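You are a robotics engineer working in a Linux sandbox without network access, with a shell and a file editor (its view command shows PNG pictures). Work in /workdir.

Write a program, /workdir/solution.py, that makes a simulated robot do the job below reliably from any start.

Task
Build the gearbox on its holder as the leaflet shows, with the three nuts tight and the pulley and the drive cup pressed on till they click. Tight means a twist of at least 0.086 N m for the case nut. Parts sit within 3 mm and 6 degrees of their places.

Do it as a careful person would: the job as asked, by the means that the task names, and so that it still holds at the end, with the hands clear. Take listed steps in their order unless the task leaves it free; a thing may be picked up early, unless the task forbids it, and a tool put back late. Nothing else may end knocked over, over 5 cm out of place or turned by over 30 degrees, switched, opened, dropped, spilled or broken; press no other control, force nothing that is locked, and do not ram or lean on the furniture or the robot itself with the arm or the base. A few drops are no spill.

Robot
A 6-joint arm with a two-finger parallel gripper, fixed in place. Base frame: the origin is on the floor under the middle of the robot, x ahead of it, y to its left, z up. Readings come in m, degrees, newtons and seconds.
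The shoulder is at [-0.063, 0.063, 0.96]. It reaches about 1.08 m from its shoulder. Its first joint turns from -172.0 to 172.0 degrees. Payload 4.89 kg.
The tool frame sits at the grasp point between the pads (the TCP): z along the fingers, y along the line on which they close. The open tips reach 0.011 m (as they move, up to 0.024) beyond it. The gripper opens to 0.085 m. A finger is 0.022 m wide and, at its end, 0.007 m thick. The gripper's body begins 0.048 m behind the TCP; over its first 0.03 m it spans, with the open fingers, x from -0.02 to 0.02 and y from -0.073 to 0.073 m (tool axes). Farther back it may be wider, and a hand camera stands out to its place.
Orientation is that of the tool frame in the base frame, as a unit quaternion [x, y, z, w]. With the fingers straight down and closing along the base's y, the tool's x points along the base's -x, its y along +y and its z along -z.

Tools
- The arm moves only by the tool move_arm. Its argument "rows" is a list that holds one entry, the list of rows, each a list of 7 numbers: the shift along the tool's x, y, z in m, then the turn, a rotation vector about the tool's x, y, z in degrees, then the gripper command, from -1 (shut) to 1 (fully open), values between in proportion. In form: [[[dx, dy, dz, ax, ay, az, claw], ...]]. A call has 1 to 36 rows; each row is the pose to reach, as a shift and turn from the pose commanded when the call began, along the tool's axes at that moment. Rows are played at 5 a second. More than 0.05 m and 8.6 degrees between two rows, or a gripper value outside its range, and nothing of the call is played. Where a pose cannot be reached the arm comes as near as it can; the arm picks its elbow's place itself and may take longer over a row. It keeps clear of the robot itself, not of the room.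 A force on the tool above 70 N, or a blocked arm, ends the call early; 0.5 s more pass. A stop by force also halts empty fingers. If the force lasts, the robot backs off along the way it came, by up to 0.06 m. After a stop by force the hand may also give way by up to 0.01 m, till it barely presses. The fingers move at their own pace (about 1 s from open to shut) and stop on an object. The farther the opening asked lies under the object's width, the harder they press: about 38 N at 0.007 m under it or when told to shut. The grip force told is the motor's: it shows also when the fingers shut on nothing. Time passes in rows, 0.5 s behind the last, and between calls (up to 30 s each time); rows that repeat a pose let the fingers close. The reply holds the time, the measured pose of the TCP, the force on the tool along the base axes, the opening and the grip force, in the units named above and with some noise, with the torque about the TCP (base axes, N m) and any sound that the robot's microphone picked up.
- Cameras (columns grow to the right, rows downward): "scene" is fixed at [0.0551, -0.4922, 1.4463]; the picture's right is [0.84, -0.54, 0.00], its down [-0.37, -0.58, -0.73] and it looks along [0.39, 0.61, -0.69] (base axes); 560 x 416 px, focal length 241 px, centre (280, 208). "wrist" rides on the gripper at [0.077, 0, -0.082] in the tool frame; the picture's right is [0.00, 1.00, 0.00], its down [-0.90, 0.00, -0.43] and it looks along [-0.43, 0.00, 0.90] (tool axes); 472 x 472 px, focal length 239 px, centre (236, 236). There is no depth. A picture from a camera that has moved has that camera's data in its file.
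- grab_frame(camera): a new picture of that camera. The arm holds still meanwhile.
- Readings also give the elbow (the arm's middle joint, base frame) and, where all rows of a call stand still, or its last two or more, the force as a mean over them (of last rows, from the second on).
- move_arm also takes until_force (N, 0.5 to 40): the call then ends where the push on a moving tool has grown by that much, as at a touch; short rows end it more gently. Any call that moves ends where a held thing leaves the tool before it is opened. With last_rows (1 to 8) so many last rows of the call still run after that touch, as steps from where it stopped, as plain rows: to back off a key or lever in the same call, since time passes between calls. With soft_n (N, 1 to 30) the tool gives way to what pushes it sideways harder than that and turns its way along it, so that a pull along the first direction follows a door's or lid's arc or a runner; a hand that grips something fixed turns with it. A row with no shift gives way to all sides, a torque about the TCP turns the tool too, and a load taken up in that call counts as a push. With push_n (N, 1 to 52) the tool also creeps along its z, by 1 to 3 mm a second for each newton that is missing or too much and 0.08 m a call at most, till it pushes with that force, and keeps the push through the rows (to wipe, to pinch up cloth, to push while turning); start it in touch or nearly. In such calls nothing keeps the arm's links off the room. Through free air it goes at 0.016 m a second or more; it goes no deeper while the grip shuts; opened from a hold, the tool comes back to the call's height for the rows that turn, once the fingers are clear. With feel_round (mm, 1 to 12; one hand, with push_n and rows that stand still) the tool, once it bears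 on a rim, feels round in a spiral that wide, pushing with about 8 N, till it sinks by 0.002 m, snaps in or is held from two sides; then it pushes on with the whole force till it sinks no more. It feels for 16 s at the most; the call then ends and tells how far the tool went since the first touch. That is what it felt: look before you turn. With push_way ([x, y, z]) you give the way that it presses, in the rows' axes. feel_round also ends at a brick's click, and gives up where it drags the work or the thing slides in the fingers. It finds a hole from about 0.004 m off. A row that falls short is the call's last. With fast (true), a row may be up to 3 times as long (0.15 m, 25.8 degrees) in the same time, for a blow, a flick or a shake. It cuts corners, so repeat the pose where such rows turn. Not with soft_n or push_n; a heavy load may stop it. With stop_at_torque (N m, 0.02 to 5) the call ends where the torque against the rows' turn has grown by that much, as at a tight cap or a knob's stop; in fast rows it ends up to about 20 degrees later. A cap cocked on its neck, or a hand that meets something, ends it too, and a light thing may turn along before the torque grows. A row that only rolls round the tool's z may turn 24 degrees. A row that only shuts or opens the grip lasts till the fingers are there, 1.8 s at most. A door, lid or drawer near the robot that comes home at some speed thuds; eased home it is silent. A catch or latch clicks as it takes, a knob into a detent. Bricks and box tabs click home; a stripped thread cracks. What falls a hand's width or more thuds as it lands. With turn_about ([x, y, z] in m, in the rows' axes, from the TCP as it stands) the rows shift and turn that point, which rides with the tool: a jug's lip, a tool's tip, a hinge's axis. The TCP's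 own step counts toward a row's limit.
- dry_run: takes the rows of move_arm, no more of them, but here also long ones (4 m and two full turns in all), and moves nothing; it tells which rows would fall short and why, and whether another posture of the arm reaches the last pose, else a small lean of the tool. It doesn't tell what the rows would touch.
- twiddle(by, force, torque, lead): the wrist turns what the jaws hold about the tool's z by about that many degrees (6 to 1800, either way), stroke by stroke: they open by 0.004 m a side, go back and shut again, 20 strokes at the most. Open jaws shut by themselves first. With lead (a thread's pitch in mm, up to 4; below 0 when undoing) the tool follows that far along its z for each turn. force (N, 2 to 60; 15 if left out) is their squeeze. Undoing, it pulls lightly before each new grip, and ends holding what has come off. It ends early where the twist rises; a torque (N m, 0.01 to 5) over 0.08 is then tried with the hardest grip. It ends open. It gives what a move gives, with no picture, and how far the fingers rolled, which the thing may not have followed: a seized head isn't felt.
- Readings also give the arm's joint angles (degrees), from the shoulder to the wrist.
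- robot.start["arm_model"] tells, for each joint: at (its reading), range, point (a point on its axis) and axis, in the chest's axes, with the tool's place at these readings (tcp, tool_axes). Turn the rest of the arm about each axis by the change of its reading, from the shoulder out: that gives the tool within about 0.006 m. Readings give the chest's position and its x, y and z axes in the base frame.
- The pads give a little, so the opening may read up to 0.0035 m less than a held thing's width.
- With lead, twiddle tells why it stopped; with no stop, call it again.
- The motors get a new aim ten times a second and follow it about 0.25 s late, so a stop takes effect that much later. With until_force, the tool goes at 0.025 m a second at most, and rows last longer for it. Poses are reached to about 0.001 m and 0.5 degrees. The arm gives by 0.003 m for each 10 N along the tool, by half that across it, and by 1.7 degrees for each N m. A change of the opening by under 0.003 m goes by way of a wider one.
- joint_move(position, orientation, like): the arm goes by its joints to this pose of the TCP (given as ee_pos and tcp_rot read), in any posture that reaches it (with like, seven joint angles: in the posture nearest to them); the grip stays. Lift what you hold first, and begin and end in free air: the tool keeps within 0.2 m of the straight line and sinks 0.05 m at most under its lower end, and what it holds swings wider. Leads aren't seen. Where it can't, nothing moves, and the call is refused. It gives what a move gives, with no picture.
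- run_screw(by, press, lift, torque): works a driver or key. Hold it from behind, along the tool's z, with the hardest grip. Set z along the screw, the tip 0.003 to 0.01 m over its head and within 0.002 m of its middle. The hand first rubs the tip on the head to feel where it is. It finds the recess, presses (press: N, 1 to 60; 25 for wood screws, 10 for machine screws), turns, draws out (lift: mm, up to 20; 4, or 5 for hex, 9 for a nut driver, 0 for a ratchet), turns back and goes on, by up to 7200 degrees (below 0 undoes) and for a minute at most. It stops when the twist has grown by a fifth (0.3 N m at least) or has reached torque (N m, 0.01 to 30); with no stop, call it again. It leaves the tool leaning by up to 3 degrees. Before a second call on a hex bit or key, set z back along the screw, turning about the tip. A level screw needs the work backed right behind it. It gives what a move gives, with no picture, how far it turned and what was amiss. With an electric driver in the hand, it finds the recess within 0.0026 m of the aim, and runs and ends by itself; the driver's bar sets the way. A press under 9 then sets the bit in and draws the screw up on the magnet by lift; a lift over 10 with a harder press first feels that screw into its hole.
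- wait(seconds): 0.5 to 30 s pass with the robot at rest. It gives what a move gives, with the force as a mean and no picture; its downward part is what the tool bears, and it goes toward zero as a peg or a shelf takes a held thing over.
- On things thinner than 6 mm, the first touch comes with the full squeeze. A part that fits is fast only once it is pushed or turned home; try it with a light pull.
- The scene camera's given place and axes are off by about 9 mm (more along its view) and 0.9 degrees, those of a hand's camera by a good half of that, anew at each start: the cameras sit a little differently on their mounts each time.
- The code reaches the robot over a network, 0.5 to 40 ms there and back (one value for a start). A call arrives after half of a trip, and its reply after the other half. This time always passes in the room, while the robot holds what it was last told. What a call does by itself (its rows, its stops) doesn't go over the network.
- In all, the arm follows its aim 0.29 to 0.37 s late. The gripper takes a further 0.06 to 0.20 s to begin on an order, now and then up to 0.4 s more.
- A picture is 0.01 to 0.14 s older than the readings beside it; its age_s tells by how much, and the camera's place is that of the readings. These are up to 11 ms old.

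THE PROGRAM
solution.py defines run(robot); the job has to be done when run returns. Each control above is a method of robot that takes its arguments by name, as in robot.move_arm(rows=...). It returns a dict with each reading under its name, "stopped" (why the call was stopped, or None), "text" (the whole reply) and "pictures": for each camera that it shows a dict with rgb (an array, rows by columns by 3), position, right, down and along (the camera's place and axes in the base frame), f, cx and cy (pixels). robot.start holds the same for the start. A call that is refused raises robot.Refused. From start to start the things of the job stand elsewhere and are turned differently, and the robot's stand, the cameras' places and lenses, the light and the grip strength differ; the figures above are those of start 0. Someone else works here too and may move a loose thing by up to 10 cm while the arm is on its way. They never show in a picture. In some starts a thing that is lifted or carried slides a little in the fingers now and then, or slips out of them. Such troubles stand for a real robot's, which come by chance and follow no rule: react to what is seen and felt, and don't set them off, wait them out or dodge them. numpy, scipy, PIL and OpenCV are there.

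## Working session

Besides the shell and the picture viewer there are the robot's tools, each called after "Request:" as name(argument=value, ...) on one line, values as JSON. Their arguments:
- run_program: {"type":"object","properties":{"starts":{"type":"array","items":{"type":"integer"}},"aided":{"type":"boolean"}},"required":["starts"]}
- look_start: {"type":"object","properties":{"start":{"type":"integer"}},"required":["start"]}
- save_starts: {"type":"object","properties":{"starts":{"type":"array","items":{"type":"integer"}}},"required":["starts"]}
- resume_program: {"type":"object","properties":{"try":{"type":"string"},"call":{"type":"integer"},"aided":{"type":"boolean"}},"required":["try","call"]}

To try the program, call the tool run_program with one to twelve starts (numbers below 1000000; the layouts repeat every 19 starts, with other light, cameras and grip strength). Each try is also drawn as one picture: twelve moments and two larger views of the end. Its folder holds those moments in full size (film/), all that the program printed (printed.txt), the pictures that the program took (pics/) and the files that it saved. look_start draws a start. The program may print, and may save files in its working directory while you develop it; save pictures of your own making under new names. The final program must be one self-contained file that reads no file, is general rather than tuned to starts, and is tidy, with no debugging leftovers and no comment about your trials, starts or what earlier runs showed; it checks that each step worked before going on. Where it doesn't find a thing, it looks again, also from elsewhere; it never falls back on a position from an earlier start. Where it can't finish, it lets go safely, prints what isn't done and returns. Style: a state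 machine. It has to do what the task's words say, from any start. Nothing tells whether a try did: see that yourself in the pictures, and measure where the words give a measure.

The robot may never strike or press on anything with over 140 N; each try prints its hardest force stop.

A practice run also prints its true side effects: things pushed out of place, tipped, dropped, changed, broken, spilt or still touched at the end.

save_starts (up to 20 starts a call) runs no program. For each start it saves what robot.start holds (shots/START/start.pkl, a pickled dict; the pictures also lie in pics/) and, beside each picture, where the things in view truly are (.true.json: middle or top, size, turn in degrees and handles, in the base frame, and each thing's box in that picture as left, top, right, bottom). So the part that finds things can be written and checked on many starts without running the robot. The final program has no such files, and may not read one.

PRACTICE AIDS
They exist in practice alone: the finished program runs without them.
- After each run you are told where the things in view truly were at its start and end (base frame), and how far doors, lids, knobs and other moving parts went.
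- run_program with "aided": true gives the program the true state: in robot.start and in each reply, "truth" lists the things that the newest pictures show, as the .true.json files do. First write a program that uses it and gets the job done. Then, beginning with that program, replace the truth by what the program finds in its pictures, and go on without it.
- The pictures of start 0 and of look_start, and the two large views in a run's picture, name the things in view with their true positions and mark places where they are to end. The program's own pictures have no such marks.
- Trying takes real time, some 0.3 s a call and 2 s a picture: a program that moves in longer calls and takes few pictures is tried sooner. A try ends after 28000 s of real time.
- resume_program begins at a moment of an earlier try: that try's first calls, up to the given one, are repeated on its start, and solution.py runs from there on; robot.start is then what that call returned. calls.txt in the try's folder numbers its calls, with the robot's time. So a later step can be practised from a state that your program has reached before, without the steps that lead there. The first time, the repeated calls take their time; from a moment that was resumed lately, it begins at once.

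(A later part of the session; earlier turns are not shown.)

```bash
cd /workdir; ls; ls src dev; wc -l src/*; cat src/a_geometry.py src/b_parts.py
```

```text
dev
pics
runs
shots
solution.py
src
start0
dev:
base.py
cal0.py
collect.py
d0.npy
d1.npy
dims.py
geo.py
lib.py
main1.py
main2.py
main3.py
main4.py
model0.py
mont.py
proto.py
settle.py
t_bench.py
t_bias.py
t_bias2.py
t_cal.py
t_find.py
t_fit.py
t_layout.py
t_rim.py

src:
a_geometry.py
b_parts.py
c_vision.py
d_bench.py
e_arm.py
f_room.py
g_hand.py
h_job.py
  228 src/a_geometry.py
  118 src/b_parts.py
  196 src/c_vision.py
  129 src/d_bench.py
  140 src/e_arm.py
  218 src/f_room.py
  227 src/g_hand.py
  311 src/h_job.py
 1567 total
"""Builds the gearbox on its holder, in the order of the leaflet.

Lengths are in mm and angles in degrees, except where the robot is called.
A pose is a 4 x 4 matrix. A part's own frame has its origin in the middle of
its foot and z along its axis; for the two cases the origin lies under the
large bearing, with x toward the narrow end.
"""
from dataclasses import dataclass
from enum import Enum, auto
from functools import cached_property, lru_cache

import cv2
import numpy as np
from scipy import ndimage
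from scipy.spatial.transform import Rotation

# ---------------------------------------------------------------- geometry

UP = np.array([0.0, 0.0, 1.0])


def unit(v):
    return v / np.maximum(np.linalg.norm(v, axis=-1, keepdims=True), 1e-9)


def shift(x=0.0, y=0.0, z=0.0):
    pose = np.eye(4)
    pose[:3, 3] = x, y, z
    return pose


def turn(x=0.0, y=0.0, z=0.0):
    """The pose turned by a rotation vector."""
    pose = np.eye(4)
    pose[:3, :3] = Rotation.from_rotvec([x, y, z], degrees=True).as_matrix()
    return pose


def inverse(pose):
    return np.linalg.inv(pose)


def apply(pose, points):
    return np.asarray(points, float) @ pose[:3, :3].T + pose[:3, 3]


def rotation_vector(pose):
    return Rotation.from_matrix(pose[:3, :3]).as_rotvec(degrees=True)


def angle_between(a, b):
    return float(np.degrees(np.arccos(np.clip(unit(a) @ unit(b), -1, 1))))


def heading(v):
    return float(np.degrees(np.arctan2(v[1], v[0])))


def wrap(angle):
    return (angle + 180) % 360 - 180


def distance_across(a, b):
    """Horizontal distance between two points."""
    return float(np.hypot(a[0] - b[0], a[1] - b[1]))


def tilt_toward(axis):
    """The smallest turn that takes the vertical to this axis."""
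    pivot = np.cross(UP, axis)
    if np.linalg.norm(pivot) < 1e-6:
        pivot = np.array([1.0, 0.0, 0.0])
    return turn(*(unit(pivot) * angle_between(UP, axis)))


def circle(radius, x=0.0, y=0.0):
    sides = int(np.clip(5 * radius, 12, 48))
    angles = np.arange(sides) * 2 * np.pi / sides
    return np.c_[np.cos(angles), np.sin(angles)] * radius / np.cos(np.pi / sides) + [x, y]


def rectangle(x0, x1, y0, y1):
    x0, x1, y0, y1 = *sorted((x0, x1)), *sorted((y0, y1))
    return np.array([[x0, y0], [x1, y0], [x1, y1], [x0, y1]], float)


def mirrored(half):
    """A closed outline from its half at y > 0."""
    half = np.array(half, float)
    return np.vstack([half, half[::-1] * [1, -1]])


def trace(outline, z, step=1.5):
    """Points along a closed outline at height z, and its direction at each."""
    points, tangents = [], []
    for a, b in zip(outline, np.roll(outline, -1, axis=0)):
        count = max(1, round(np.linalg.norm(b - a) / step))
        for share in (np.arange(count) + 0.5) / count:
            points.append([*(a + share * (b - a)), z])
            tangents.append([*unit(b - a), 0.0])
    return np.array(points), np.array(tangents)


class Prism:
    """A convex, anticlockwise outline drawn out from z0 to z1."""

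    def __init__(self, outline, z0, z1):
        self.outline, self.z0, self.z1 = outline, z0, z1
        self.corners = np.array([[x, y, z] for x, y in outline for z in (z0, z1)])
        sides = unit(np.roll(outline, -1, axis=0) - outline)
        walls = np.c_[sides[:, 1], -sides[:, 0], np.zeros(len(sides))]
        self.normals = np.vstack([walls, UP, -UP])
        self.offsets = np.r_[(walls[:, :2] * outline).sum(1), z1, -z0][:, None]

    def distance(self, points):
        """How far outside each point lies, at the least; below 0 inside."""
        return (self.normals @ points.reshape(-1, 3).T - self.offsets).max(0).reshape(points.shape[:-1])

    def hides(self, points, eye, margin):
        """Whether the prism, grown by margin, lies between each point and the eye."""
        flat = points.reshape(-1, 3)
        rate = self.normals @ (eye - flat).T + 1e-9
        reached = (self.offsets + margin - self.normals @ flat.T) / rate
        enters = np.where(rate < 0, reached, 0.0).max(0)
        leaves = np.where(rate > 0, reached, 1.0).min(0)
        return (enters < leaves).reshape(points.shape[:-1])

    def contour(self, eye):
        """Points on the upright edges that bound the prism as seen from the eye."""
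        facing = self.normals[:-2] @ eye > self.offsets[:-2, 0]
        corners = self.outline[facing != np.roll(facing, 1)]
        heights = np.arange(self.z0 + 0.75, self.z1 - 0.5, 1.5)
        return np.array([[x, y, z] for x, y in corners for z in heights]).reshape(-1, 3)


class Shape:
    """A body made of prisms, with outlines (rims of holes, seals) on its faces."""

    def __init__(self, prisms, marks=()):
        self.prisms = prisms
        self.outlines = [(p.outline, z) for p in prisms for z in (p.z0, p.z1)] + list(marks)
        self.corners = np.vstack([p.corners for p in prisms])
        self.low, self.high = self.corners.min(0), self.corners.max(0)
        self.middle = (self.low + self.high) / 2
        self.radius = float(np.linalg.norm(self.corners - self.middle, axis=1).max())

    @cached_property
    def traced(self):
        parts = [trace(outline, z) for outline, z in self.outlines]
        return np.vstack([p for p, _ in parts]), np.vstack([t for _, t in parts])

    @cached_property
    def skin(self):
        """Points spread over the walls."""
        step = max(3.0, self.radius / 30)
        return np.vstack([trace(p.outline, z, step)[0] for p in self.prisms
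                          for z in np.linspace(p.z0, p.z1, 2 + int((p.z1 - p.z0) / step))] + [self.corners])

    def distance(self, points):
        return np.min([p.distance(points) for p in self.prisms], axis=0)

    def hides(self, points, eye, margin=0.0):
        return np.any([p.hides(points, eye, margin) for p in self.prisms], axis=0)

    def edges(self, eye):
        """The edge points that the eye sees, and the edges' directions."""
        upright = np.vstack([p.contour(eye) for p in self.prisms])
        points = np.vstack([self.traced[0], upright])
        tangents = np.vstack([self.traced[1], np.tile(UP, (len(upright), 1))])
        seen = ~self.hides(points, eye, -0.1)
        return points[seen], tangents[seen]


@dataclass(eq=False)
class Solid:
    """A shape at a pose."""
    shape: Shape
    pose: np.ndarray

    @property
    def middle(self):
        return apply(self.pose, self.shape.middle)

    def gap_to(self, other, far=30.0):
        """The room between the two, counted up to far; below 0 where they overlap."""
        gap = far
        if np.linalg.norm(self.middle - other.middle) < self.shape.radius + other.shape.radius + far:
            there = inverse(self.pose) @ other.pose
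            for shape, points in ((self.shape, apply(there, other.shape.skin)),
                                  (other.shape, apply(inverse(there), self.shape.corners))):
                points = points[np.all((points > shape.low - far) & (points < shape.high + far), axis=1)]
                gap = min(gap, shape.distance(points).min(initial=far))
        return float(gap)


def turned_shape(tiers, rings=()):
    """A round body from (radius, z0, z1) tiers and (radius, z) rings on its faces."""
    return Shape([Prism(circle(r), z0, z1) for r, z0, z1 in tiers], [(circle(r), z) for r, z in rings])


def box(x0, x1, y0, y1, z0, z1):
    return Prism(rectangle(x0, x1, y0, y1), z0, z1)


def tip_depth(gap):
    """How far the fingertips reach beyond the TCP at this opening."""
    return float(np.sqrt(57.5 ** 2 - (gap / 2 - 5.7) ** 2) - 33.3)


@lru_cache(maxsize=None)
def gripper_shape(gap):
    """The gripper in the tool frame, at an opening in whole mm."""
    tip, inner = tip_depth(gap), gap / 2
    prisms = [box(-20, 20, -73, 73, -115, tip - 64)]
    for side in (-1, 1):
        prisms += [box(-11, 11, side * inner, side * (inner + 7), tip - 40, tip),
                   box(-8, 8, side * inner, side * (inner + 13), tip - 40, tip - 6),
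                   box(-15, 15, side * inner, side * (inner + 22), tip - 50, tip - 40),
                   box(-20, 20, side * inner, side * (inner + 36), tip - 64, tip - 50)]
    return Shape(prisms)


@lru_cache(maxsize=None)
def hand_shape(gap):
    """The gripper with the wrist and the camera."""
    return Shape(gripper_shape(gap).prisms + [Prism(circle(43), -290, -108), box(68, 110, -24, 24, -130, -92),
                                              box(-60, -30, -22, 22, -138, -94)])


# ---------------------------------------------------------------- the kit

BEARING_SEATS = (0.0, 33.0, 56.0)
STUDS = ((18.2, 20.4), (18.2, -20.4), (82.0, 0.0))
DOWELS = ((-16.3, -9.0), (42.7, 12.0))
CASE_OUTLINE = mirrored([(88.0, 1.6), (86.6, 4.4), (84.0, 6.0), (60.0, 15.0), (20.0, 26.4), (17.4, 26.7),
                         (-4.8, 23.8), (-13.5, 20.2), (-20.2, 13.5), (-23.8, 4.8)])
SCRIBED_OUTLINE = mirrored([(89.8, 2.0), (88.0, 5.4), (84.8, 7.6), (60.3, 16.5), (20.4, 28.1), (17.3, 28.4),
                            (-5.0, 25.4), (-14.3, 21.4), (-21.4, 14.3), (-25.3, 5.0)])
CASE_ON_HOLDER = -26.3

# The bench, as (x0, x1, y0, y1) from the middle of the holder's top; y points to the leaflet.
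HOLDER_AREA = (-74, 74, -41, 41)
GREEN_MAT = (-300, 300, -110, 200)
BLUE_MAT = (320, 940, -110, 200)
RACK_AREA = (-265, -75, 78, 122)
TABLE = (-386, 1100, -400, 400)
USUAL_HOLDER_TOP = 750.0
HOLDER_HEIGHT = 8.0
HOLDER_OUTLINE = rectangle(*HOLDER_AREA)


@dataclass(eq=False)
class Kind:
    name: str
    colour: str
    shape: Shape
    width: float            # between the pads
    grip_z: float           # height of the fingertips over its foot
    leans: tuple = (0,)     # the tilts of its axis at which it can rest
    grip_x: float = 0.0
    is_round: bool = True

    @property
    def radius(self):
        """Half its width, seen from above."""
        return float(self.shape.high[1])


def gear_shape(radius, shaft, height):
    return turned_shape([(shaft, 0, 6.5), (radius, 6.5, 16.5), (shaft, 16.5, height - 1),
                         (shaft - 0.9, height - 1, height)])


def carrier_shape(bore, body, flange):
    return turned_shape([(body, 0, 5.5), (flange, 5.5, 12)], [(flange - 3.6, 12), *both_faces((bore,), 12)])


def both_faces(radii, height):
    return [(r, z) for r in radii for z in (0, height)]


LOWER_CASE = Kind('lower case', 'grey', Shape(
    [Prism(CASE_OUTLINE, 0, 10)] + [Prism(circle(2, x, y), 10, 41) for x, y in STUDS],
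    [(circle(r, x), 10) for r, x in zip((12.9, 8.9, 8.9), BEARING_SEATS)]
    + [(circle(3.6, x, y), 10) for x, y in DOWELS]), 53.5, 2.0, grip_x=18.2, is_round=False)
UPPER_CASE = Kind('upper case', 'grey', Shape(
    [Prism(CASE_OUTLINE, 0, 22)],
    [(circle(r, x), 22) for r, x in zip((12.3, 8.3, 8.3), BEARING_SEATS)]
    + [(circle(2.4, x, y), 22) for x, y in STUDS]), 53.5, 6.0, grip_x=18.2, is_round=False)
LARGE_BEARING = Kind('large bearing', 'grey', turned_shape([(12, 0, 6.7)], both_faces((10.5, 7.4, 6.1), 6.7)),
                     24, 2.8, (0, 90))
SMALL_BEARING = Kind('small bearing', 'grey', turned_shape([(8, 0, 6.7)], both_faces((4.2,), 6.7)), 16, 2.8, (0, 90))
DIFFERENTIAL = Kind('differential gear', 'grey', gear_shape(19.4, 5, 45), 10, 19, (0, 29, 90, 115))
IDLER = Kind('idler gear', 'grey', gear_shape(13.2, 3.5, 31), 7, 18.5, (0, 37, 90, 122))
TOP_SHAFT = Kind('top shaft', 'grey', gear_shape(9.4, 3.5, 45), 7, 19, (0, 50, 95))
LARGE_CARRIER = Kind('large carrier', 'purple', carrier_shape(6.1, 11.5, 14.1), 28.4, 6.5, (0, 90, 180))
SMALL_CARRIER = Kind('small carrier', 'purple', carrier_shape(4.4, 7.6, 10.1), 20.4, 6.5, (0, 90, 180))
NUT = Kind('case nut', 'red', turned_shape([(5.7, 0, 6), (7.8, 6, 15)], both_faces((2.3,), 15)), 15.6, 7.5, (0, 90, 180))
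PULLEY = Kind('belt pulley', 'red', turned_shape(
    [(12, 0, 1), (10.5, 1, 11.8), (12, 11.8, 12.8)], both_faces((4,), 12.8)), 24, 2.5, (0, 90))
DRIVE_CUP = Kind('drive cup', 'grey', turned_shape([(8.7, 0, 26)], [(5.5, 0)]), 17.5, 13.0, (0, 90, 180))
KINDS = (LOWER_CASE, UPPER_CASE, LARGE_BEARING, SMALL_BEARING, DIFFERENTIAL, IDLER, TOP_SHAFT,
         LARGE_CARRIER, SMALL_CARRIER, NUT, PULLEY, DRIVE_CUP)


class Part(Solid):
    """A part where it was seen last, and how well the pictures bore it out."""

    def __init__(self, kind, pose, likeness=1.0):
        super().__init__(kind.shape, pose)
        self.kind, self.likeness = kind, likeness

    @property
    def lean(self):
        return angle_between(self.pose[:3, 2], UP)


@dataclass(eq=False)
class Step:
    """One part to be fitted. Places are given in the lower case's frame."""
    kind: Kind
    place: tuple            # of its foot
    entry: float            # how far over its place it first meets a close fit
    slack: float = 1.5      # how far over its place the fingers may let it go
    closing: float = 90.0   # heading of the line on which the fingers close
    sweep: float = 0.0      # how far the fingers may turn either way from that

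    def __str__(self):
        return f'{self.kind.name} at {self.place[0]:g}, {self.place[1]:g} mm'


def nut_step(x, y):
    """The fingers keep to both sides of the line to the nearest tall shaft."""
    shaft = min((0.0, 56.0), key=lambda u: abs(u - x))
    return Step(NUT, (x, y, 32), 9, 5.5, heading((shaft - x, -y)) + 90, 42)


STEPS = [Step(LOWER_CASE, (0, 0, 0), 9),
         Step(SMALL_BEARING, (56, 0, 6), 4, 2.2), Step(SMALL_BEARING, (33, 0, 6), 4, 2.2),
         Step(LARGE_BEARING, (0, 0, 6), 4, 2.2),
         Step(TOP_SHAFT, (56, 0, 6.3), 7), Step(IDLER, (33, 0, 6.3), 7), Step(DIFFERENTIAL, (0, 0, 6.3), 7),
         Step(UPPER_CASE, (0, 0, 10), 32),
         Step(SMALL_CARRIER, (56, 0, 26.5), 25.5), Step(SMALL_CARRIER, (33, 0, 26.5), 11.5),
         Step(LARGE_CARRIER, (0, 0, 26.5), 25.5),
         *(nut_step(x, y) for x, y in STUDS),
         Step(DRIVE_CUP, (0, 0, 39.5), 13), Step(PULLEY, (56, 0, 39.5), 13)]
```

```bash
cd /workdir; cat src/c_vision.py src/d_bench.py src/e_arm.py
```

```text
# ---------------------------------------------------------------- pictures

def sample(image, pixels, smooth=cv2.INTER_LINEAR):
    """The image's values at an array of (column, row) places."""
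    flat = np.ascontiguousarray(pixels, np.float32).reshape(-1, 2)
    padded = np.vstack([flat, np.zeros((-len(flat) % 512, 2), np.float32)]).reshape(-1, 512, 2)
    values = cv2.remap(image, padded, None, smooth, borderMode=cv2.BORDER_REPLICATE)
    return values.reshape(-1, *image.shape[2:])[:len(flat)].reshape(*pixels.shape[:-1], *image.shape[2:])


class View:
    """A picture with its camera's pose. The hand camera's is reckoned from the TCP, through the mount."""

    def __init__(self, picture, mount=np.eye(4), tool=None, gap=85):
        self.rgb = np.asarray(picture['rgb'], np.float32)
        self.focal = picture['f']
        self.centre = np.array([picture['cx'], picture['cy']]) - 0.5
        axes = np.stack([picture['right'], picture['down'], picture['along']], axis=1)
        self.nominal = shift(*(np.multiply(picture['position'], 1000) if tool is None else tool[:3, 3]))
        self.nominal[:3, :3] = Rotation.from_matrix(axes).as_matrix()
        self.tool, self.hand = tool, gripper_shape(round(gap))
        self.remount(mount)

    @cached_property
    def slopes(self):
        smooth = cv2.GaussianBlur(self.rgb, (0, 0), 0.6)
        level = 40 + cv2.GaussianBlur(self.rgb.mean(2), (0, 0), 4)[..., None]
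        return [cv2.Sobel(smooth, -1, dx, 1 - dx, ksize=3, scale=1 / 8) / level for dx in (1, 0)]

    @cached_property
    def ridges(self):
        """Above 0 on thin bright lines, below 0 on thin dark ones."""
        red = np.log(cv2.GaussianBlur(self.rgb[..., 0], (0, 0), 0.7) + 8)
        return red - cv2.GaussianBlur(red, (0, 0), 3)

    @cached_property
    def tint(self):
        """Red and blue against green, which neither shade nor exposure changes much."""
        logs = np.log(cv2.GaussianBlur(self.rgb, (0, 0), 0.7) + 8)
        return logs[..., (0, 2)] - logs[..., 1:2]

    @cached_property
    def lightness(self):
        return np.log(cv2.GaussianBlur(self.rgb, (0, 0), 0.7) + 8).mean(2)

    @cached_property
    def rays(self):
        """For each pixel, its ray in the camera's axes."""
        pixels = np.dstack(np.meshgrid(*map(np.arange, self.rgb.shape[1::-1])))
        return np.dstack([(pixels - self.centre) / self.focal, np.ones(pixels.shape[:2])]).astype(np.float32)

    @cached_property
    def open_sight(self):
        """The pixels that the hand leaves free."""
        free = self.shows(apply(self.camera, 250 * self.rays[::4, ::4]), 2).astype(np.uint8)
        return cv2.erode(cv2.resize(free, self.rgb.shape[1::-1], interpolation=cv2.INTER_NEAREST), np.ones((5, 5))) > 0

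    def silhouette(self, shape, pose):
        mask = np.zeros(self.lightness.shape, np.uint8)
        for prism in shape.prisms:
            pixels = self.project(apply(pose, prism.corners)).clip(-1e5, 1e5)
            cv2.fillConvexPoly(mask, cv2.convexHull(np.round(8 * pixels).astype(np.int32)), 1, shift=3)
        return mask

    def clear_of(self, solids):
        """The pixels that neither the hand nor these solids take up."""
        taken = sum((self.silhouette(s.shape, s.pose) for s in solids), np.zeros(self.lightness.shape, np.uint8))
        return self.open_sight & (cv2.dilate(taken, np.ones((5, 5))) == 0)

    def remount(self, mount):
        self.camera = self.nominal @ mount
        self.eye = self.camera[:3, 3]

    def project(self, points):
        local = (points - self.eye) @ self.camera[:3, :3]
        return local[..., :2] / np.maximum(local[..., 2:], 1.0) * self.focal + self.centre

    def shows(self, points, margin=1.0):
        """Whether each point is in the picture and not behind the hand."""
        pixels = self.project(points)
        inside = np.all((pixels > 3) & (pixels < np.array(self.rgb.shape[1::-1]) - 4), axis=-1)
        inside &= (points - self.eye) @ self.camera[:3, 2] > 20
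        if self.tool is not None:
            back = inverse(self.tool)
            inside &= ~self.hand.hides(apply(back, points), apply(back, self.eye), margin)
        return inside

    def strokes(self, points, tangents):
        """Pixels of edge points, and the pixel steps for a third of a gear tooth along the edges."""
        pixels = self.project(points)
        return pixels, self.project(points + 0.78 * tangents) - pixels

    def edge_strength(self, pixels, strokes, smooth=cv2.INTER_LINEAR):
        """Colour slope across and along such edges, evened out over one tooth."""
        gx, gy = (sum(sample(slope, pixels + k * strokes, smooth) for k in (-1, 0, 1)) / 3 for slope in self.slopes)
        tx, ty = np.split(unit(strokes), 2, axis=-1)
        return np.linalg.norm(gx * ty - gy * tx, axis=-1), np.linalg.norm(gx * tx + gy * ty, axis=-1)

    def support(self, pixels, strokes):
        """From 0 to 1: how clearly the picture has such an edge at each place."""
        across, along = self.edge_strength(pixels, strokes)
        return np.maximum(across - along, 0) / (across + 0.06)

    def visible_edges(self, shape, pose, others=()):
        points, tangents = shape.edges(apply(inverse(pose), self.eye))
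        points, tangents = apply(pose, points), tangents @ pose[:3, :3].T
        seen = self.shows(points)
        for other in others:
            back = inverse(other.pose)
            seen &= ~other.shape.hides(apply(back, points), apply(back, self.eye), -0.2)
        return points[seen], tangents[seen]


def across_strokes(strokes):
    return unit(strokes)[..., ::-1] * [1, -1]


def peak_offsets(profiles, steps):
    """Place and height of each profile's highest peak, nearer ones preferred."""
    peaks = np.zeros(profiles.shape, bool)
    peaks[:, 1:-1] = (profiles[:, 1:-1] >= profiles[:, :-2]) & (profiles[:, 1:-1] > profiles[:, 2:])
    best = np.argmax(profiles * peaks * np.exp(-0.7 * (steps / steps[-1]) ** 2), axis=1).clip(1, len(steps) - 2)
    rows = np.arange(len(profiles))
    before, at, after = (profiles[rows, best + k] for k in (-1, 0, 1))
    finer = 0.5 * (before - after) / np.minimum(before - 2 * at + after, -1e-9)
    return steps[best] + finer.clip(-1, 1) * (steps[1] - steps[0]), at * peaks[rows, best]


def robust_step(rows, offsets, weights, stiffness, moved, reach):
    """Solves rows @ step = offsets, heedless of outliers, with springs that draw moved + step to zero."""
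    step = np.zeros(len(moved))
    for width in (reach, reach / 2, max(reach / 4, 0.5), max(reach / 6, 0.5)):
        weighted = rows.T * weights / (1 + ((rows @ step - offsets) / width) ** 2)
        step = np.linalg.solve(weighted @ rows + stiffness, weighted @ offsets - stiffness @ moved)
    return step


def edge_score(shape, pose, views, others=()):
    """Mean support that the pictures give to the shape's edges at this pose."""
    supports = [view.support(*view.strokes(*edges)) for view in views
                for edges in [view.visible_edges(shape, pose, others)] if len(edges[0])]
    return float(np.concatenate(supports).mean()) if sum(map(len, supports)) > 15 else 0.0


def search_shifts(shape, pose, views, shifts, others=()):
    """The best of the poses that these shifts give, and its score."""
    total, count = np.zeros(len(shifts)), 0
    for view in views:
        points, tangents = view.visible_edges(shape, pose, others)
        every = max(1, len(points) // 120)
        points, tangents = points[::every], tangents[::every]
        if len(points):
            strokes = view.strokes(points, tangents)[1]
            total += view.support(view.project(points + shifts[:, None]), strokes).sum(1)
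            count += len(points)
    best = int(total.argmax())
    return shift(*shifts[best]) @ pose, total[best] / max(count, 15)


def level_shifts(reach, step):
    line = np.arange(-np.floor(reach / step), np.floor(reach / step) + 1) * step
    return np.array([[x, y, 0.0] for x in line for y in line if np.hypot(x, y) <= reach])


def fit_pose(shape, pose, views, spread, others=(), axes=np.eye(3), reaches=(2.5, 2.0, 1.5, 1.5)):
    """Draws the shape's edges onto those in the pictures.

    spread gives how far the given pose may be off: three shifts and three
    turns about the shape's middle, along the given axes.
    """
    stiffness = np.diag(1 / np.square(np.r_[spread[:3], np.radians(spread[3:])]))
    moved = np.zeros(6)
    for reach in reaches:
        steps = np.arange(-reach, reach + 0.01, 0.25)
        middle = apply(pose, shape.middle)
        rows, offsets, weights = [np.zeros((0, 6))], [np.zeros(0)], [np.zeros(0)]
        for view in views:
            points, tangents = view.visible_edges(shape, pose, others)
            if len(points) == 0:
                continue
            pixels, strokes = view.strokes(points, tangents)
            normals = across_strokes(strokes)
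            across, along = view.edge_strength(pixels[:, None] + steps[:, None] * normals[:, None],
                                               strokes[:, None], cv2.INTER_CUBIC)
            offset, height = peak_offsets(across, steps)
            rates = np.stack([((view.project(points + 0.1 * a) - pixels) * normals).sum(1) / 0.1 for a in axes.T], 1)
            rows.append(np.c_[rates, np.cross((points - middle) @ axes, rates)])
            offsets.append(offset)
            weights.append(np.maximum(height - along.mean(1), 0) / (height + 0.05))
        rows, offsets, weights = np.vstack(rows), np.concatenate(offsets), np.concatenate(weights)
        step = robust_step(rows, offsets, weights, stiffness, moved, reach)
        moved += step
        pose = shift(*(middle + axes @ step[:3])) @ turn(*np.degrees(axes @ step[3:])) @ shift(*-middle) @ pose
    return pose


# ---------------------------------------------------------------- the bench

def surface_colours(rgb):
    """How much each pixel looks like green mat, blue mat and wood, from 0 to 1."""
    r, g, b = np.moveaxis(rgb + 8, -1, 0)
    signs = (g - np.maximum(r, b)) / g - 0.03, (b - np.maximum(r * 1.15, g)) / b, (np.minimum(r, g * 1.1) - b) / r - 0.14
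    return np.clip(np.stack(signs, -1) / 0.08, 0, 1).astype(np.float32)


def within(area, x, y, margin=0.0):
    x0, x1, y0, y1 = area
    return (x > x0 - margin) & (x < x1 + margin) & (y > y0 - margin) & (y < y1 + margin)


def bench_pattern(x, y):
    """What speaks for (+) and against (-) the bench at these places, for each surface colour."""
    holder, rack = within(HOLDER_AREA, x, y), within(RACK_AREA, x, y)
    green = within(GREEN_MAT, x, y) & ~holder & ~rack
    blue = within(BLUE_MAT, x, y)
    wood = within(TABLE, x, y) & (y < GREEN_MAT[3]) & ~green & ~blue & ~holder
    near = within(GREEN_MAT, x, y, 120)
    layers = 1.0 * green - 1.0 * (near & ~green), 0.3 * blue - 0.3 * (wood | green), 0.2 * wood - 0.5 * (green | blue)
    return np.stack(layers, -1).astype(np.float32)


def level_grid(pose, half_x, half_y, step):
    """Points of a grid in the pose's xy plane, as an array of rows along its x."""
    x, y = np.meshgrid(*(np.arange(-(half // step), half // step + 1) * step for half in (half_x, half_y)))
    return apply(pose, np.stack([x, y, np.zeros_like(x)], -1))


def match_bench(views, around, reach, turns, step):
    """The holder's pose at which the bench's colours fit the pictures best, and the share that fits."""
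    extent = 640
    points = level_grid(around, reach + extent, reach + extent, step)
    seen, count = np.zeros(points.shape, np.float32), np.zeros(points.shape[:2] + (1,), np.float32)
    for view in views:
        shown = view.shows(points)[..., None]
        seen += shown * sample(surface_colours(view.rgb), view.project(points - HOLDER_HEIGHT * UP))
        count += shown
    seen /= np.maximum(count, 1)
    results = []
    for angle in turns:
        x, y, _ = np.moveaxis(level_grid(turn(z=-angle), extent, extent, step), -1, 0)
        pattern = bench_pattern(x, y)
        scores = cv2.matchTemplate(seen, pattern, cv2.TM_CCORR) / pattern.clip(0).sum()
        row, column = np.unravel_index(scores.argmax(), scores.shape)
        place = (np.array([column, row]) - (len(scores) - 1) / 2) * step
        results.append((around @ shift(*place) @ turn(z=angle), float(scores.max())))
    return max(results, key=lambda result: result[1])


def holder_rim(view, holder):
    """The holder's upper rim, where it is seen against the mat: a step in greenness."""
    points, tangents = trace(HOLDER_OUTLINE, 0, 4)
    outward = np.cross(tangents, UP)
    kept = ((apply(inverse(holder), view.eye) - points) * outward).sum(1) < 3
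    green = cv2.GaussianBlur(np.log((view.rgb[..., 1] + 8) / (view.rgb[..., 0] + 8)), (0, 0), 0.8)
    return points[kept], outward[kept], lambda pixels: np.gradient(sample(green, pixels), axis=1) / 0.004


def scribed_line(view, holder):
    """The case's outline, drawn on the holder."""
    points, tangents = trace(SCRIBED_OUTLINE + [CASE_ON_HOLDER, 0], 0, 3)
    return points, np.cross(tangents, UP), lambda pixels: sample(view.ridges, pixels, cv2.INTER_CUBIC) / -0.015


def mat_grid(view, holder):
    """The mat's white lines, between their crossings."""
    x, y = (a.ravel() for a in np.meshgrid(np.arange(-260, 261, 20.0), np.arange(-80, 161, 20.0)))
    points = np.c_[np.r_[x, x + 10], np.r_[y + 10, y], np.full(2 * len(x), -HOLDER_HEIGHT)]
    across = np.repeat(np.eye(3)[:2], len(x), axis=0)
    kept = ~within(HOLDER_AREA, *points.T[:2], 12) & ~within(RACK_AREA, *points.T[:2], 20)
    kept &= np.linalg.norm(apply(holder, points) - view.eye, axis=1) < 300
    return points[kept], across[kept], lambda pixels: sample(view.ridges, pixels, cv2.INTER_CUBIC) / 0.03


def sight_marks(view, holder, marks, reach):
    """Finds marks near where they are expected: their points, the pixel direction across each, and how far off it is."""
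    points, across, response = marks(view, holder)
    shown = view.shows(apply(holder, points), 6)
    points, across = points[shown], across[shown]
    if not len(points):
        return points, np.zeros((0, 2)), np.zeros(0)
    pixels, strokes = view.strokes(apply(holder, points), np.cross(across, UP) @ holder[:3, :3].T)
    normals = across_strokes(strokes)
    normals *= np.sign(((view.project(apply(holder, points + across)) - pixels) * normals).sum(1, keepdims=True))
    steps = np.arange(-reach, reach + 0.01, 0.25)
    probes = pixels[:, None] + steps[:, None] * normals[:, None]
    offsets, heights = peak_offsets(sum(response(probes + k * strokes[:, None]) for k in (-1.5, 0, 1.5)) / 3, steps)
    found = heights > 1
    return points[found], normals[found], offsets[found]


def calibrate(sightings, mount, holder, reaches, turn_spread):
    """Adjusts the hand camera's mount and the holder's pose to (view, marks) pairs."""
    stiffness = np.diag(1 / np.square([20, 20, 20, *[turn_spread] * 3, 20, 20, 20, 5]))
    moved = np.zeros(10)

    def changed(step):
        return mount @ shift(*step[:3]) @ turn(*step[3:6]), holder @ shift(*step[6:9]) @ turn(z=step[9])

    def across(view, points, normals, step):
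        new_mount, new_holder = changed(step)
        view.remount(new_mount)
        return (view.project(apply(new_holder, points)) * normals).sum(1)

    for reach in reaches:
        rows, offsets = [], []
        for view, marks in sightings:
            view.remount(mount)
            points, normals, offset = sight_marks(view, holder, marks, reach)
            here = across(view, points, normals, np.zeros(10))
            rows.append(np.stack([across(view, points, normals, step) - here for step in 0.01 * np.eye(10)], 1) / 0.01)
            offsets.append(offset)
        step = robust_step(np.vstack(rows), np.concatenate(offsets), 1.0, stiffness, moved, reach)
        moved += step
        mount, holder = changed(step)
    for view, _ in sightings:
        view.remount(mount)
    return mount, holder


def share_in_place(views, holder, marks):
    """The share of the marks that the pictures show within a pixel of their places."""
    found = sum((np.abs(sight_marks(view, holder, marks, 2)[2]) < 1).sum() for view in views)
    return found / max(1, sum(view.shows(apply(holder, marks(view, holder)[0]), 6).sum() for view in views))


# ---------------------------------------------------------------- the arm

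TOOL_DOWN = turn(y=180)


def straight(start, end):
    """The straight way between two poses, as a function of 0..1."""
    move, vector = end[:3, 3] - start[:3, 3], rotation_vector(inverse(start) @ end)
    return lambda share: shift(*(share * move)) @ start @ turn(*(share * vector))


def divide(way, pace):
    """Poses along a way, at most pace apart and turned little enough to be rows."""
    probes = [way(share) for share in np.linspace(0, 1, 9)]
    steps = [inverse(a) @ b for a, b in zip(probes, probes[1:])]
    count = 8 * max(max(np.linalg.norm(s[:3, 3]) / pace, np.linalg.norm(rotation_vector(s)) / 7.5) for s in steps)
    count = max(1, int(np.ceil(count - 0.01)))
    return [way(k / count) for k in range(1, count + 1)]


class Arm:
    """Moves the tool to absolute poses and keeps the latest readings."""

    def __init__(self, robot):
        self.robot = robot
        self.reading = robot.start
        self.aim = self.pose
        self.gap = 85.0
        model = robot.start['arm_model']
        points, axes = 1000 * np.array(model['point']), np.array(model['axis'])
        self.base = points[0] + 1000 * np.array(robot.start['chest position'])
        in_plane = lambda v: np.linalg.norm(v - (v @ axes[1]) * axes[1])
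        tcp, tool_z = 1000 * np.array(model['tcp']), np.array(model['tool_axes'])[2]
        self.hand_length = float((tcp - points[5]) @ tool_z)
        wrist = tcp - self.hand_length * tool_z
        self.sideways = float((wrist - points[0]) @ axes[1])
        self.wrist_link = in_plane(wrist - points[4])
        self.full_reach = in_plane(points[3] - points[1]) + in_plane(points[4] - points[3])

    @property
    def pose(self):
        pose = shift(*np.multiply(self.reading['ee_pos'], 1000))
        pose[:3, :3] = Rotation.from_quat(self.reading['tcp_rot']).as_matrix()
        return pose

    @property
    def width(self):
        return 1000 * self.reading['gripper_width']

    @property
    def force(self):
        return np.array(self.reading['force'])

    def facing(self, point):
        """Heading of the arm's plane when the wrist is over this point."""
        reach = max(distance_across(point, self.base), self.sideways + 1)
        return heading(point - self.base) - float(np.degrees(np.arcsin(self.sideways / reach)))

    def pointing(self, point, spin=0.0, pitch=0.0):
        """The tool at a point. At spin 0 the camera is on the robot's side; pitch lowers the camera."""
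        return shift(*point) @ turn(z=self.facing(point) + spin) @ turn(y=-pitch) @ TOOL_DOWN

    def attitude(self, pose):
        """The tool's lean (x, y) and spin, measured from the arm's plane."""
        local = turn(z=-self.facing(pose[:3, 3])) @ pose @ TOOL_DOWN
        lean = tilt_toward(local[:3, 2])
        return np.r_[rotation_vector(lean)[:2], heading((inverse(lean) @ local)[:3, 0])]

    def reaches(self, pose, spare=6.0):
        wrist = pose[:3, 3] - self.hand_length * pose[:3, 2]
        across = turn(z=self.facing(wrist))[:3, 1]
        link = unit(np.cross(pose[:3, 2], across))
        stretch = np.linalg.norm(wrist - self.wrist_link * link - self.sideways * across - self.base)
        roll = angle_between(-pose[:3, 0], link)
        return 190 < stretch < self.full_reach - spare and roll < 168

    def row(self, pose, gap):
        step = inverse(self.aim) @ pose
        return [*map(float, step[:3, 3] / 1000), *map(float, rotation_vector(step)), float(gap) / 42.5 - 1]

    def call(self, poses, gaps, **options):
        """One call of move_arm; true if it ran to its end."""
        start, end = self.aim, poses[-1]
        self.reading = self.robot.move_arm(rows=[[self.row(*row) for row in zip(poses, gaps)]], **options)
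        stop = self.reading['stopped']
        self.aim, self.gap = end, gaps[-1]
        if stop and "row's line" in stop:
            way = unit(end[:3, 3] - start[:3, 3])
            self.aim = shift(*(way * ((self.pose - end)[:3, 3] @ way))) @ end
        elif stop or np.linalg.norm((self.pose - end)[:3, 3]) > 10:
            self.aim = self.pose
        return not stop

    def play(self, poses, **options):
        """Plays one row for each pose, in as many calls as that takes; true if nothing stopped it."""
        while poses:
            turned = [np.linalg.norm(rotation_vector(inverse(self.aim) @ pose)) > 160 for pose in poses[:36]]
            count = max(1, (turned + [True]).index(True))
            if not self.call(poses[:count], [self.gap] * count, **options):
                return False
            poses = poses[count:]
        return True

    def glide(self, poses):
        """Plays the poses and eases into the last, which the arm would otherwise miss by some mm."""
        last_step = straight([self.aim, *poses][-2], poses[-1])
        return self.play(poses[:-1] + [last_step(share) for share in (0.55, 0.82, 0.94, 0.98, 1, 1)])

    def crossing(self, start, end):
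        """The way between two poses, as a function of 0..1, that keeps the wrist within its range."""
        a, b = (np.r_[pose[:3, 3], self.attitude(pose)] for pose in (start, end))

        def way(share):
            *point, lean_x, lean_y, spin = a + share * (b - a)
            return shift(*point) @ turn(z=self.facing(np.array(point))) @ turn(lean_x, lean_y) @ turn(z=spin) @ TOOL_DOWN
        return way

    def move(self, pose, pace=20.0):
        """Goes straight to the pose."""
        return self.glide(divide(straight(self.aim, pose), pace))

    def touch(self, pose, force, pace=1.5):
        """Goes straight toward the pose, and stops where the push has grown by force; true if it did."""
        return not self.play(divide(straight(self.aim, pose), pace), until_force=force)

    def settle(self, pose, within=0.3):
        """Trims the aim till the tool is measured at the pose."""
        for _ in range(8):
            error = pose[:3, 3] - self.pose[:3, 3]
            if np.hypot(*error[:2]) < within and abs(error[2]) < 2 * within:
                break
            self.play([shift(*(0.7 * error)) @ self.aim])

    def grip(self, gap):
        self.gap = float(np.clip(gap, 0, 85))
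        self.play([self.aim] * 2)

    def wait(self, seconds=0.5):
        self.reading = self.robot.wait(seconds=seconds)
```

```bash
cd /workdir; cat src/f_room.py
```

```text
# ---------------------------------------------------------------- what lies where

WOOD, GREEN, BLUE, STEEL, BEECH = (0.14, -0.28), (-0.26, -0.21), (-0.27, 0.2), (0.0, 0.0), (0.21, -0.41)
PART_TINTS = {'grey': (-0.03, -0.06), 'purple': (0.2, 0.25), 'red': (0.7, -0.3)}
# Area, height and tint of each level surface; later ones cover earlier ones.
SURFACES = ((TABLE, -10, WOOD), (GREEN_MAT, -8, GREEN), (BLUE_MAT, -8, BLUE),
            (RACK_AREA, 4, BEECH), (HOLDER_AREA, 0, STEEL))
# Area and height of the room that the jobs next door take up.
OTHER_JOBS = (((-900, -420, -150, 400), 100), ((425, 950, -110, 200), 25), ((570, 950, -110, 200), 110))
LEAFLET_FOOT = 198.0
WORK_AREA = (-384, 415, -370, 330)
PLAIN_MATCH, LEAST_MATCH = 0.95, 0.6


def leaflet_solid(bench_pose, x0, x1):
    profile = np.array([[0, -10], [230, -10], [230, 262], [198, 262]]) + [LEAFLET_FOOT, 0]
    return Solid(Shape([Prism(profile, x0, x1)]), bench_pose @ turn(*[120 / np.sqrt(3)] * 3))


def best_views(views, point, radius, count=4):
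    """The pictures that show this place whole, from near and from above."""
    ring = point + trace(circle(radius), 0, 5)[0][::3]
    merits = [view.shows(np.vstack([ring, ring + 20 * UP])).mean() ** 3
              * (view.eye[2] - point[2]) / np.sum(np.square(view.eye - point)) for view in views]
    return [views[k] for k in np.argsort(merits)[::-1][:count] if merits[k] > max(0.3 * max(merits), 0)]


def likeness(kind, pose, views, others):
    """How well the pictures bear out such a part there, by edges, outline and colour; about 1 if it is there."""
    inside, outside, tints = [np.zeros(1)], [np.zeros(1)], [np.zeros((1, 2))]
    for view in views:
        free = view.clear_of(others)
        depth = np.linalg.norm(view.eye - pose[:3, 3])
        apart = cv2.distanceTransform(1 - view.silhouette(kind.shape, pose), cv2.DIST_L2, 3) * depth / view.focal
        inside.append(view.standout[free & (apart == 0)])
        outside.append(view.standout[free & (apart > 2) & (apart < 5)])
        tints.append(view.tint[free & (apart == 0)] - view.cast)
    tint = np.median(np.vstack(tints), axis=0)
    colour = min(PART_TINTS, key=lambda name: np.linalg.norm(tint - PART_TINTS[name]))
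    outline = np.concatenate(inside).mean() - np.concatenate(outside).mean()
    return edge_score(kind.shape, pose, views, others) + 0.5 * outline - 0.15 * (colour != kind.colour)


class Bench:
    """The holder's pose, the fixed things round it, and the parts."""

    def __init__(self, pose):
        self.pose = pose
        self.loose, self.fitted = [], []
        blocks = [(area, top) for area, top, _ in SURFACES] + list(OTHER_JOBS)
        self.fixed = [Solid(Shape([box(*area, -20, top)]), pose) for area, top in blocks]
        self.fixed += [Solid(Shape([Prism(circle(3, x + CASE_ON_HOLDER, y), 0, 8) for x, y in DOWELS]), pose),
                       leaflet_solid(pose, 395, 850)]
        self.leaflet = leaflet_solid(pose, *TABLE[:2])

    @property
    def top(self):
        return self.pose[2, 3]

    @property
    def case(self):
        """The lower case's pose on the holder."""
        return self.pose @ shift(CASE_ON_HOLDER)

    def local(self, points):
        return apply(inverse(self.pose), points)

    def height(self, points):
        """Height of the bench, or of the fitted cases, under each point."""
        x, y, _ = np.moveaxis(self.local(points), -1, 0)
        heights = np.full(x.shape, float(SURFACES[0][1]))
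        for area, top, _ in SURFACES[1:]:
            heights[within(area, x, y)] = top
        for part in self.fitted:
            if not part.kind.is_round:
                block = part.shape.prisms[0]
                over = block.distance(apply(inverse(part.pose), points) * [1, 1, 0] + UP) < 0
                heights[over] = part.pose[2, 3] + block.z1 - self.top
        return heights + self.top

    def lower(self, shape, pose):
        """The pose, moved up or down till the shape rests."""
        corners = apply(pose, shape.corners)
        return shift(z=(self.height(corners) - corners[:, 2]).max()) @ pose

    def fixed_gap(self, solid):
        """The room between a solid and all that cannot be moved aside."""
        return min(solid.gap_to(other) for other in [*self.fixed, self.leaflet, *self.fitted])

    def gap(self, solid, without=None):
        return min([self.fixed_gap(solid)] + [solid.gap_to(part) for part in self.loose if part is not without])

    def neighbours(self, point, without=None):
        return [part for part in self.loose + self.fitted
                if part is not without and distance_across(part.middle, point) < part.shape.radius + 70]

    def study(self, view):
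        """Notes in the view its colour cast and, from 0 to 1, how unlike the bare bench each pixel looks."""
        camera = (inverse(self.pose) @ view.camera).astype(np.float32)
        rays = view.rays @ camera[:3, :3].T
        slant = np.moveaxis(rays[..., :2] / np.maximum(-rays[..., 2:], 1e-3), -1, 0)

        def on(area, top, margin):
            return within(area, *(camera[:2, 3, None, None] + (camera[2, 3] - top) * slant), margin)

        covered, faces = ~view.open_sight, []
        for area, top, tint in SURFACES[::-1]:
            face = on(area, top, -1) & ~covered
            faces.append((face, (on(area, top, 2) | on(area, -HOLDER_HEIGHT, 2)) & ~covered, tint))
            covered = covered | face
        bare = view.clear_of([self.leaflet, *self.fitted])
        casts = [view.tint[face & bare][::7] - tint for face, _, tint in faces]
        view.cast = np.median(np.vstack(casts + [np.zeros((1, 2))]), axis=0)
        view.standout = np.ones(covered.shape, np.float32)
        for face, near, tint in faces:
            usual, dark = view.cast + tint, -np.inf
            if (face & bare).sum() > 3000:
                usual = np.median(view.tint[face & bare][::7], axis=0)
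                dark = np.median(view.lightness[face & bare][::7]) - 0.7
            unlike = np.maximum(np.linalg.norm(view.tint[near] - usual, axis=-1) / 0.1 - 1,
                                (dark - view.lightness[near]) / 0.2)
            view.standout[near] = np.minimum(view.standout[near], unlike.clip(0, 1))
        return view

    def top_view(self, views, area, known):
        """Points 2 mm apart over the area, and at each the share of the pictures that show something new there."""
        x, y = np.meshgrid(np.arange(*area[:2], 2.0), np.arange(*area[2:], 2.0))
        points = apply(self.pose, np.dstack([x, y, np.zeros_like(x)]))
        points[..., 2] = self.height(points) + 4
        total, weights = np.zeros(x.shape), np.zeros(x.shape)
        for view in views:
            pixels, distance = view.project(points), np.linalg.norm(view.eye - points, axis=-1)
            steep = view.eye[2] - points[..., 2] > 0.6 * distance
            weight = sample(view.clear_of(known).astype(np.float32), pixels) * steep * (200 / distance) ** 2
            total += weight * sample(view.standout, pixels)
            weights += weight
        return points, total / (weights + 0.03)

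    def find_leaflet(self, views):
        """Narrows the leaflet from the table's width to its own."""
        x0, x1 = WORK_AREA[:2]
        taken = self.top_view(views, (x0, x1, LEAFLET_FOOT + 35, LEAFLET_FOOT + 45), [])[1].mean(0) > 0.5
        labels, _ = ndimage.label(ndimage.binary_closing(taken, iterations=3))
        run = x0 + 2 * np.flatnonzero(taken & (labels == labels[len(labels) // 2]))
        if len(run) > 180:
            self.leaflet = leaflet_solid(self.pose, run[0] - 6, run[-1] + 6)

    def find_parts(self, views, area, least=LEAST_MATCH):
        """Adds the parts that the pictures show in the area, beyond those that are known."""
        tried = []
        for _ in range(3):
            count = len(self.loose)
            points, share = self.top_view(views, area, [self.leaflet, *self.loose, *self.fitted])
            blobs = ndimage.binary_fill_holes(cv2.GaussianBlur(share, (0, 0), 1.25) > 0.45)
            depths = 2 * ndimage.distance_transform_edt(np.pad(blobs, 1))[1:-1, 1:-1]
            labels, number = ndimage.label(blobs)
            for depth in (depths * (labels == k + 1) for k in range(number)):
                radius = depth.max()
                seed = points[depth > radius - 0.5].mean(0)
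                if radius > 4.5 and all(distance_across(seed, old) > 4 for old in tried):
                    tried.append(seed)
                    kinds = [kind for kind in KINDS if 0.55 * kind.radius < radius < 1.5 * kind.radius + 5]
                    self.add(self.identify(kinds, [seed], 8, views), least)
            if len(self.loose) == count:
                break

    def find_on_holder(self, views):
        """Parts hardly stand out on the steel, so those that are missing are sought there by their edges."""
        seeds = apply(self.pose, [[x, y, 0] for x in (-56, -19, 19, 56) for y in (-20, 20)])
        for kind in KINDS:
            known = sum(part.kind is kind for part in self.loose + self.fitted)
            if kind.is_round and known < sum(step.kind is kind for step in STEPS):
                part = self.identify([kind], seeds, 28, views, 0.5)
                if part and edge_score(kind.shape, part.pose, best_views(views, part.middle, kind.radius),
                                       self.neighbours(part.middle)) > 0.42:
                    self.add(part, 0)

    def add(self, part, least):
        if part and part.likeness >= least:
            self.loose.append(part)

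    def identify(self, kinds, seeds, reach, views, enough=PLAIN_MATCH):
        """The part, of one of these kinds and near one of the seeds, that fits the pictures best."""
        found = []
        for standing in (True, False):
            for seed in seeds:
                seen, others = best_views(views, seed, reach + 5), self.neighbours(seed)
                found += [self.try_part(kind, lean, seed, reach, seen, others) for kind in kinds
                          for lean in kind.leans if seen and (lean % 180 == 0) == standing]
            found = [part for part in found if all(part.gap_to(other) > -2.5 for other in self.loose + self.fitted)]
            if found and max(part.likeness for part in found) > enough:
                break
        return max(found, key=lambda part: part.likeness, default=None)

    def try_part(self, kind, lean, seed, reach, views, others):
        """Such a part at such a lean, where it fits the pictures best."""
        headings = range(0, 360, 8 if not kind.is_round else 20 if lean % 180 else 360)
        bulk = np.array([kind.grip_x / 2, 0, min(11, kind.shape.middle[2])])
        poses = [self.lower(kind.shape, shift(*seed) @ turn(z=h) @ turn(y=lean) @ shift(*-bulk)) for h in headings]
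        shifts = level_shifts(reach, 1.5 if len(poses) == 1 else 2.5)
        pose, _ = max((search_shifts(kind.shape, p, views, shifts, others) for p in poses), key=lambda found: found[1])
        return self.fit(Part(kind, self.lower(kind.shape, pose)), views, others)

    def fit(self, part, views, others):
        """The part, drawn onto the pictures. A round one that stands on the bench stays standing on it."""
        rests = abs(self.lower(part.shape, part.pose) - part.pose)[2, 3] < 0.8
        stands = part.kind.is_round and rests and min(part.lean, 180 - part.lean) < 2
        pose = part.pose
        for _ in range(1 if stands else 2):
            pose = fit_pose(part.shape, pose, views, [3, 3, 0.01, 0.01, 0.01, 0.01] if stands else [3, 3, 1, 3, 3, 5], others)
        return Part(part.kind, pose, likeness(part.kind, pose, views, others))

    def refit(self, part, views):
        """The loose part as closer pictures show it."""
        others = self.neighbours(part.middle, part)
        pose, _ = search_shifts(part.shape, part.pose, views, level_shifts(4, 0.8), others)
        return self.fit(Part(part.kind, pose), views, others)
```

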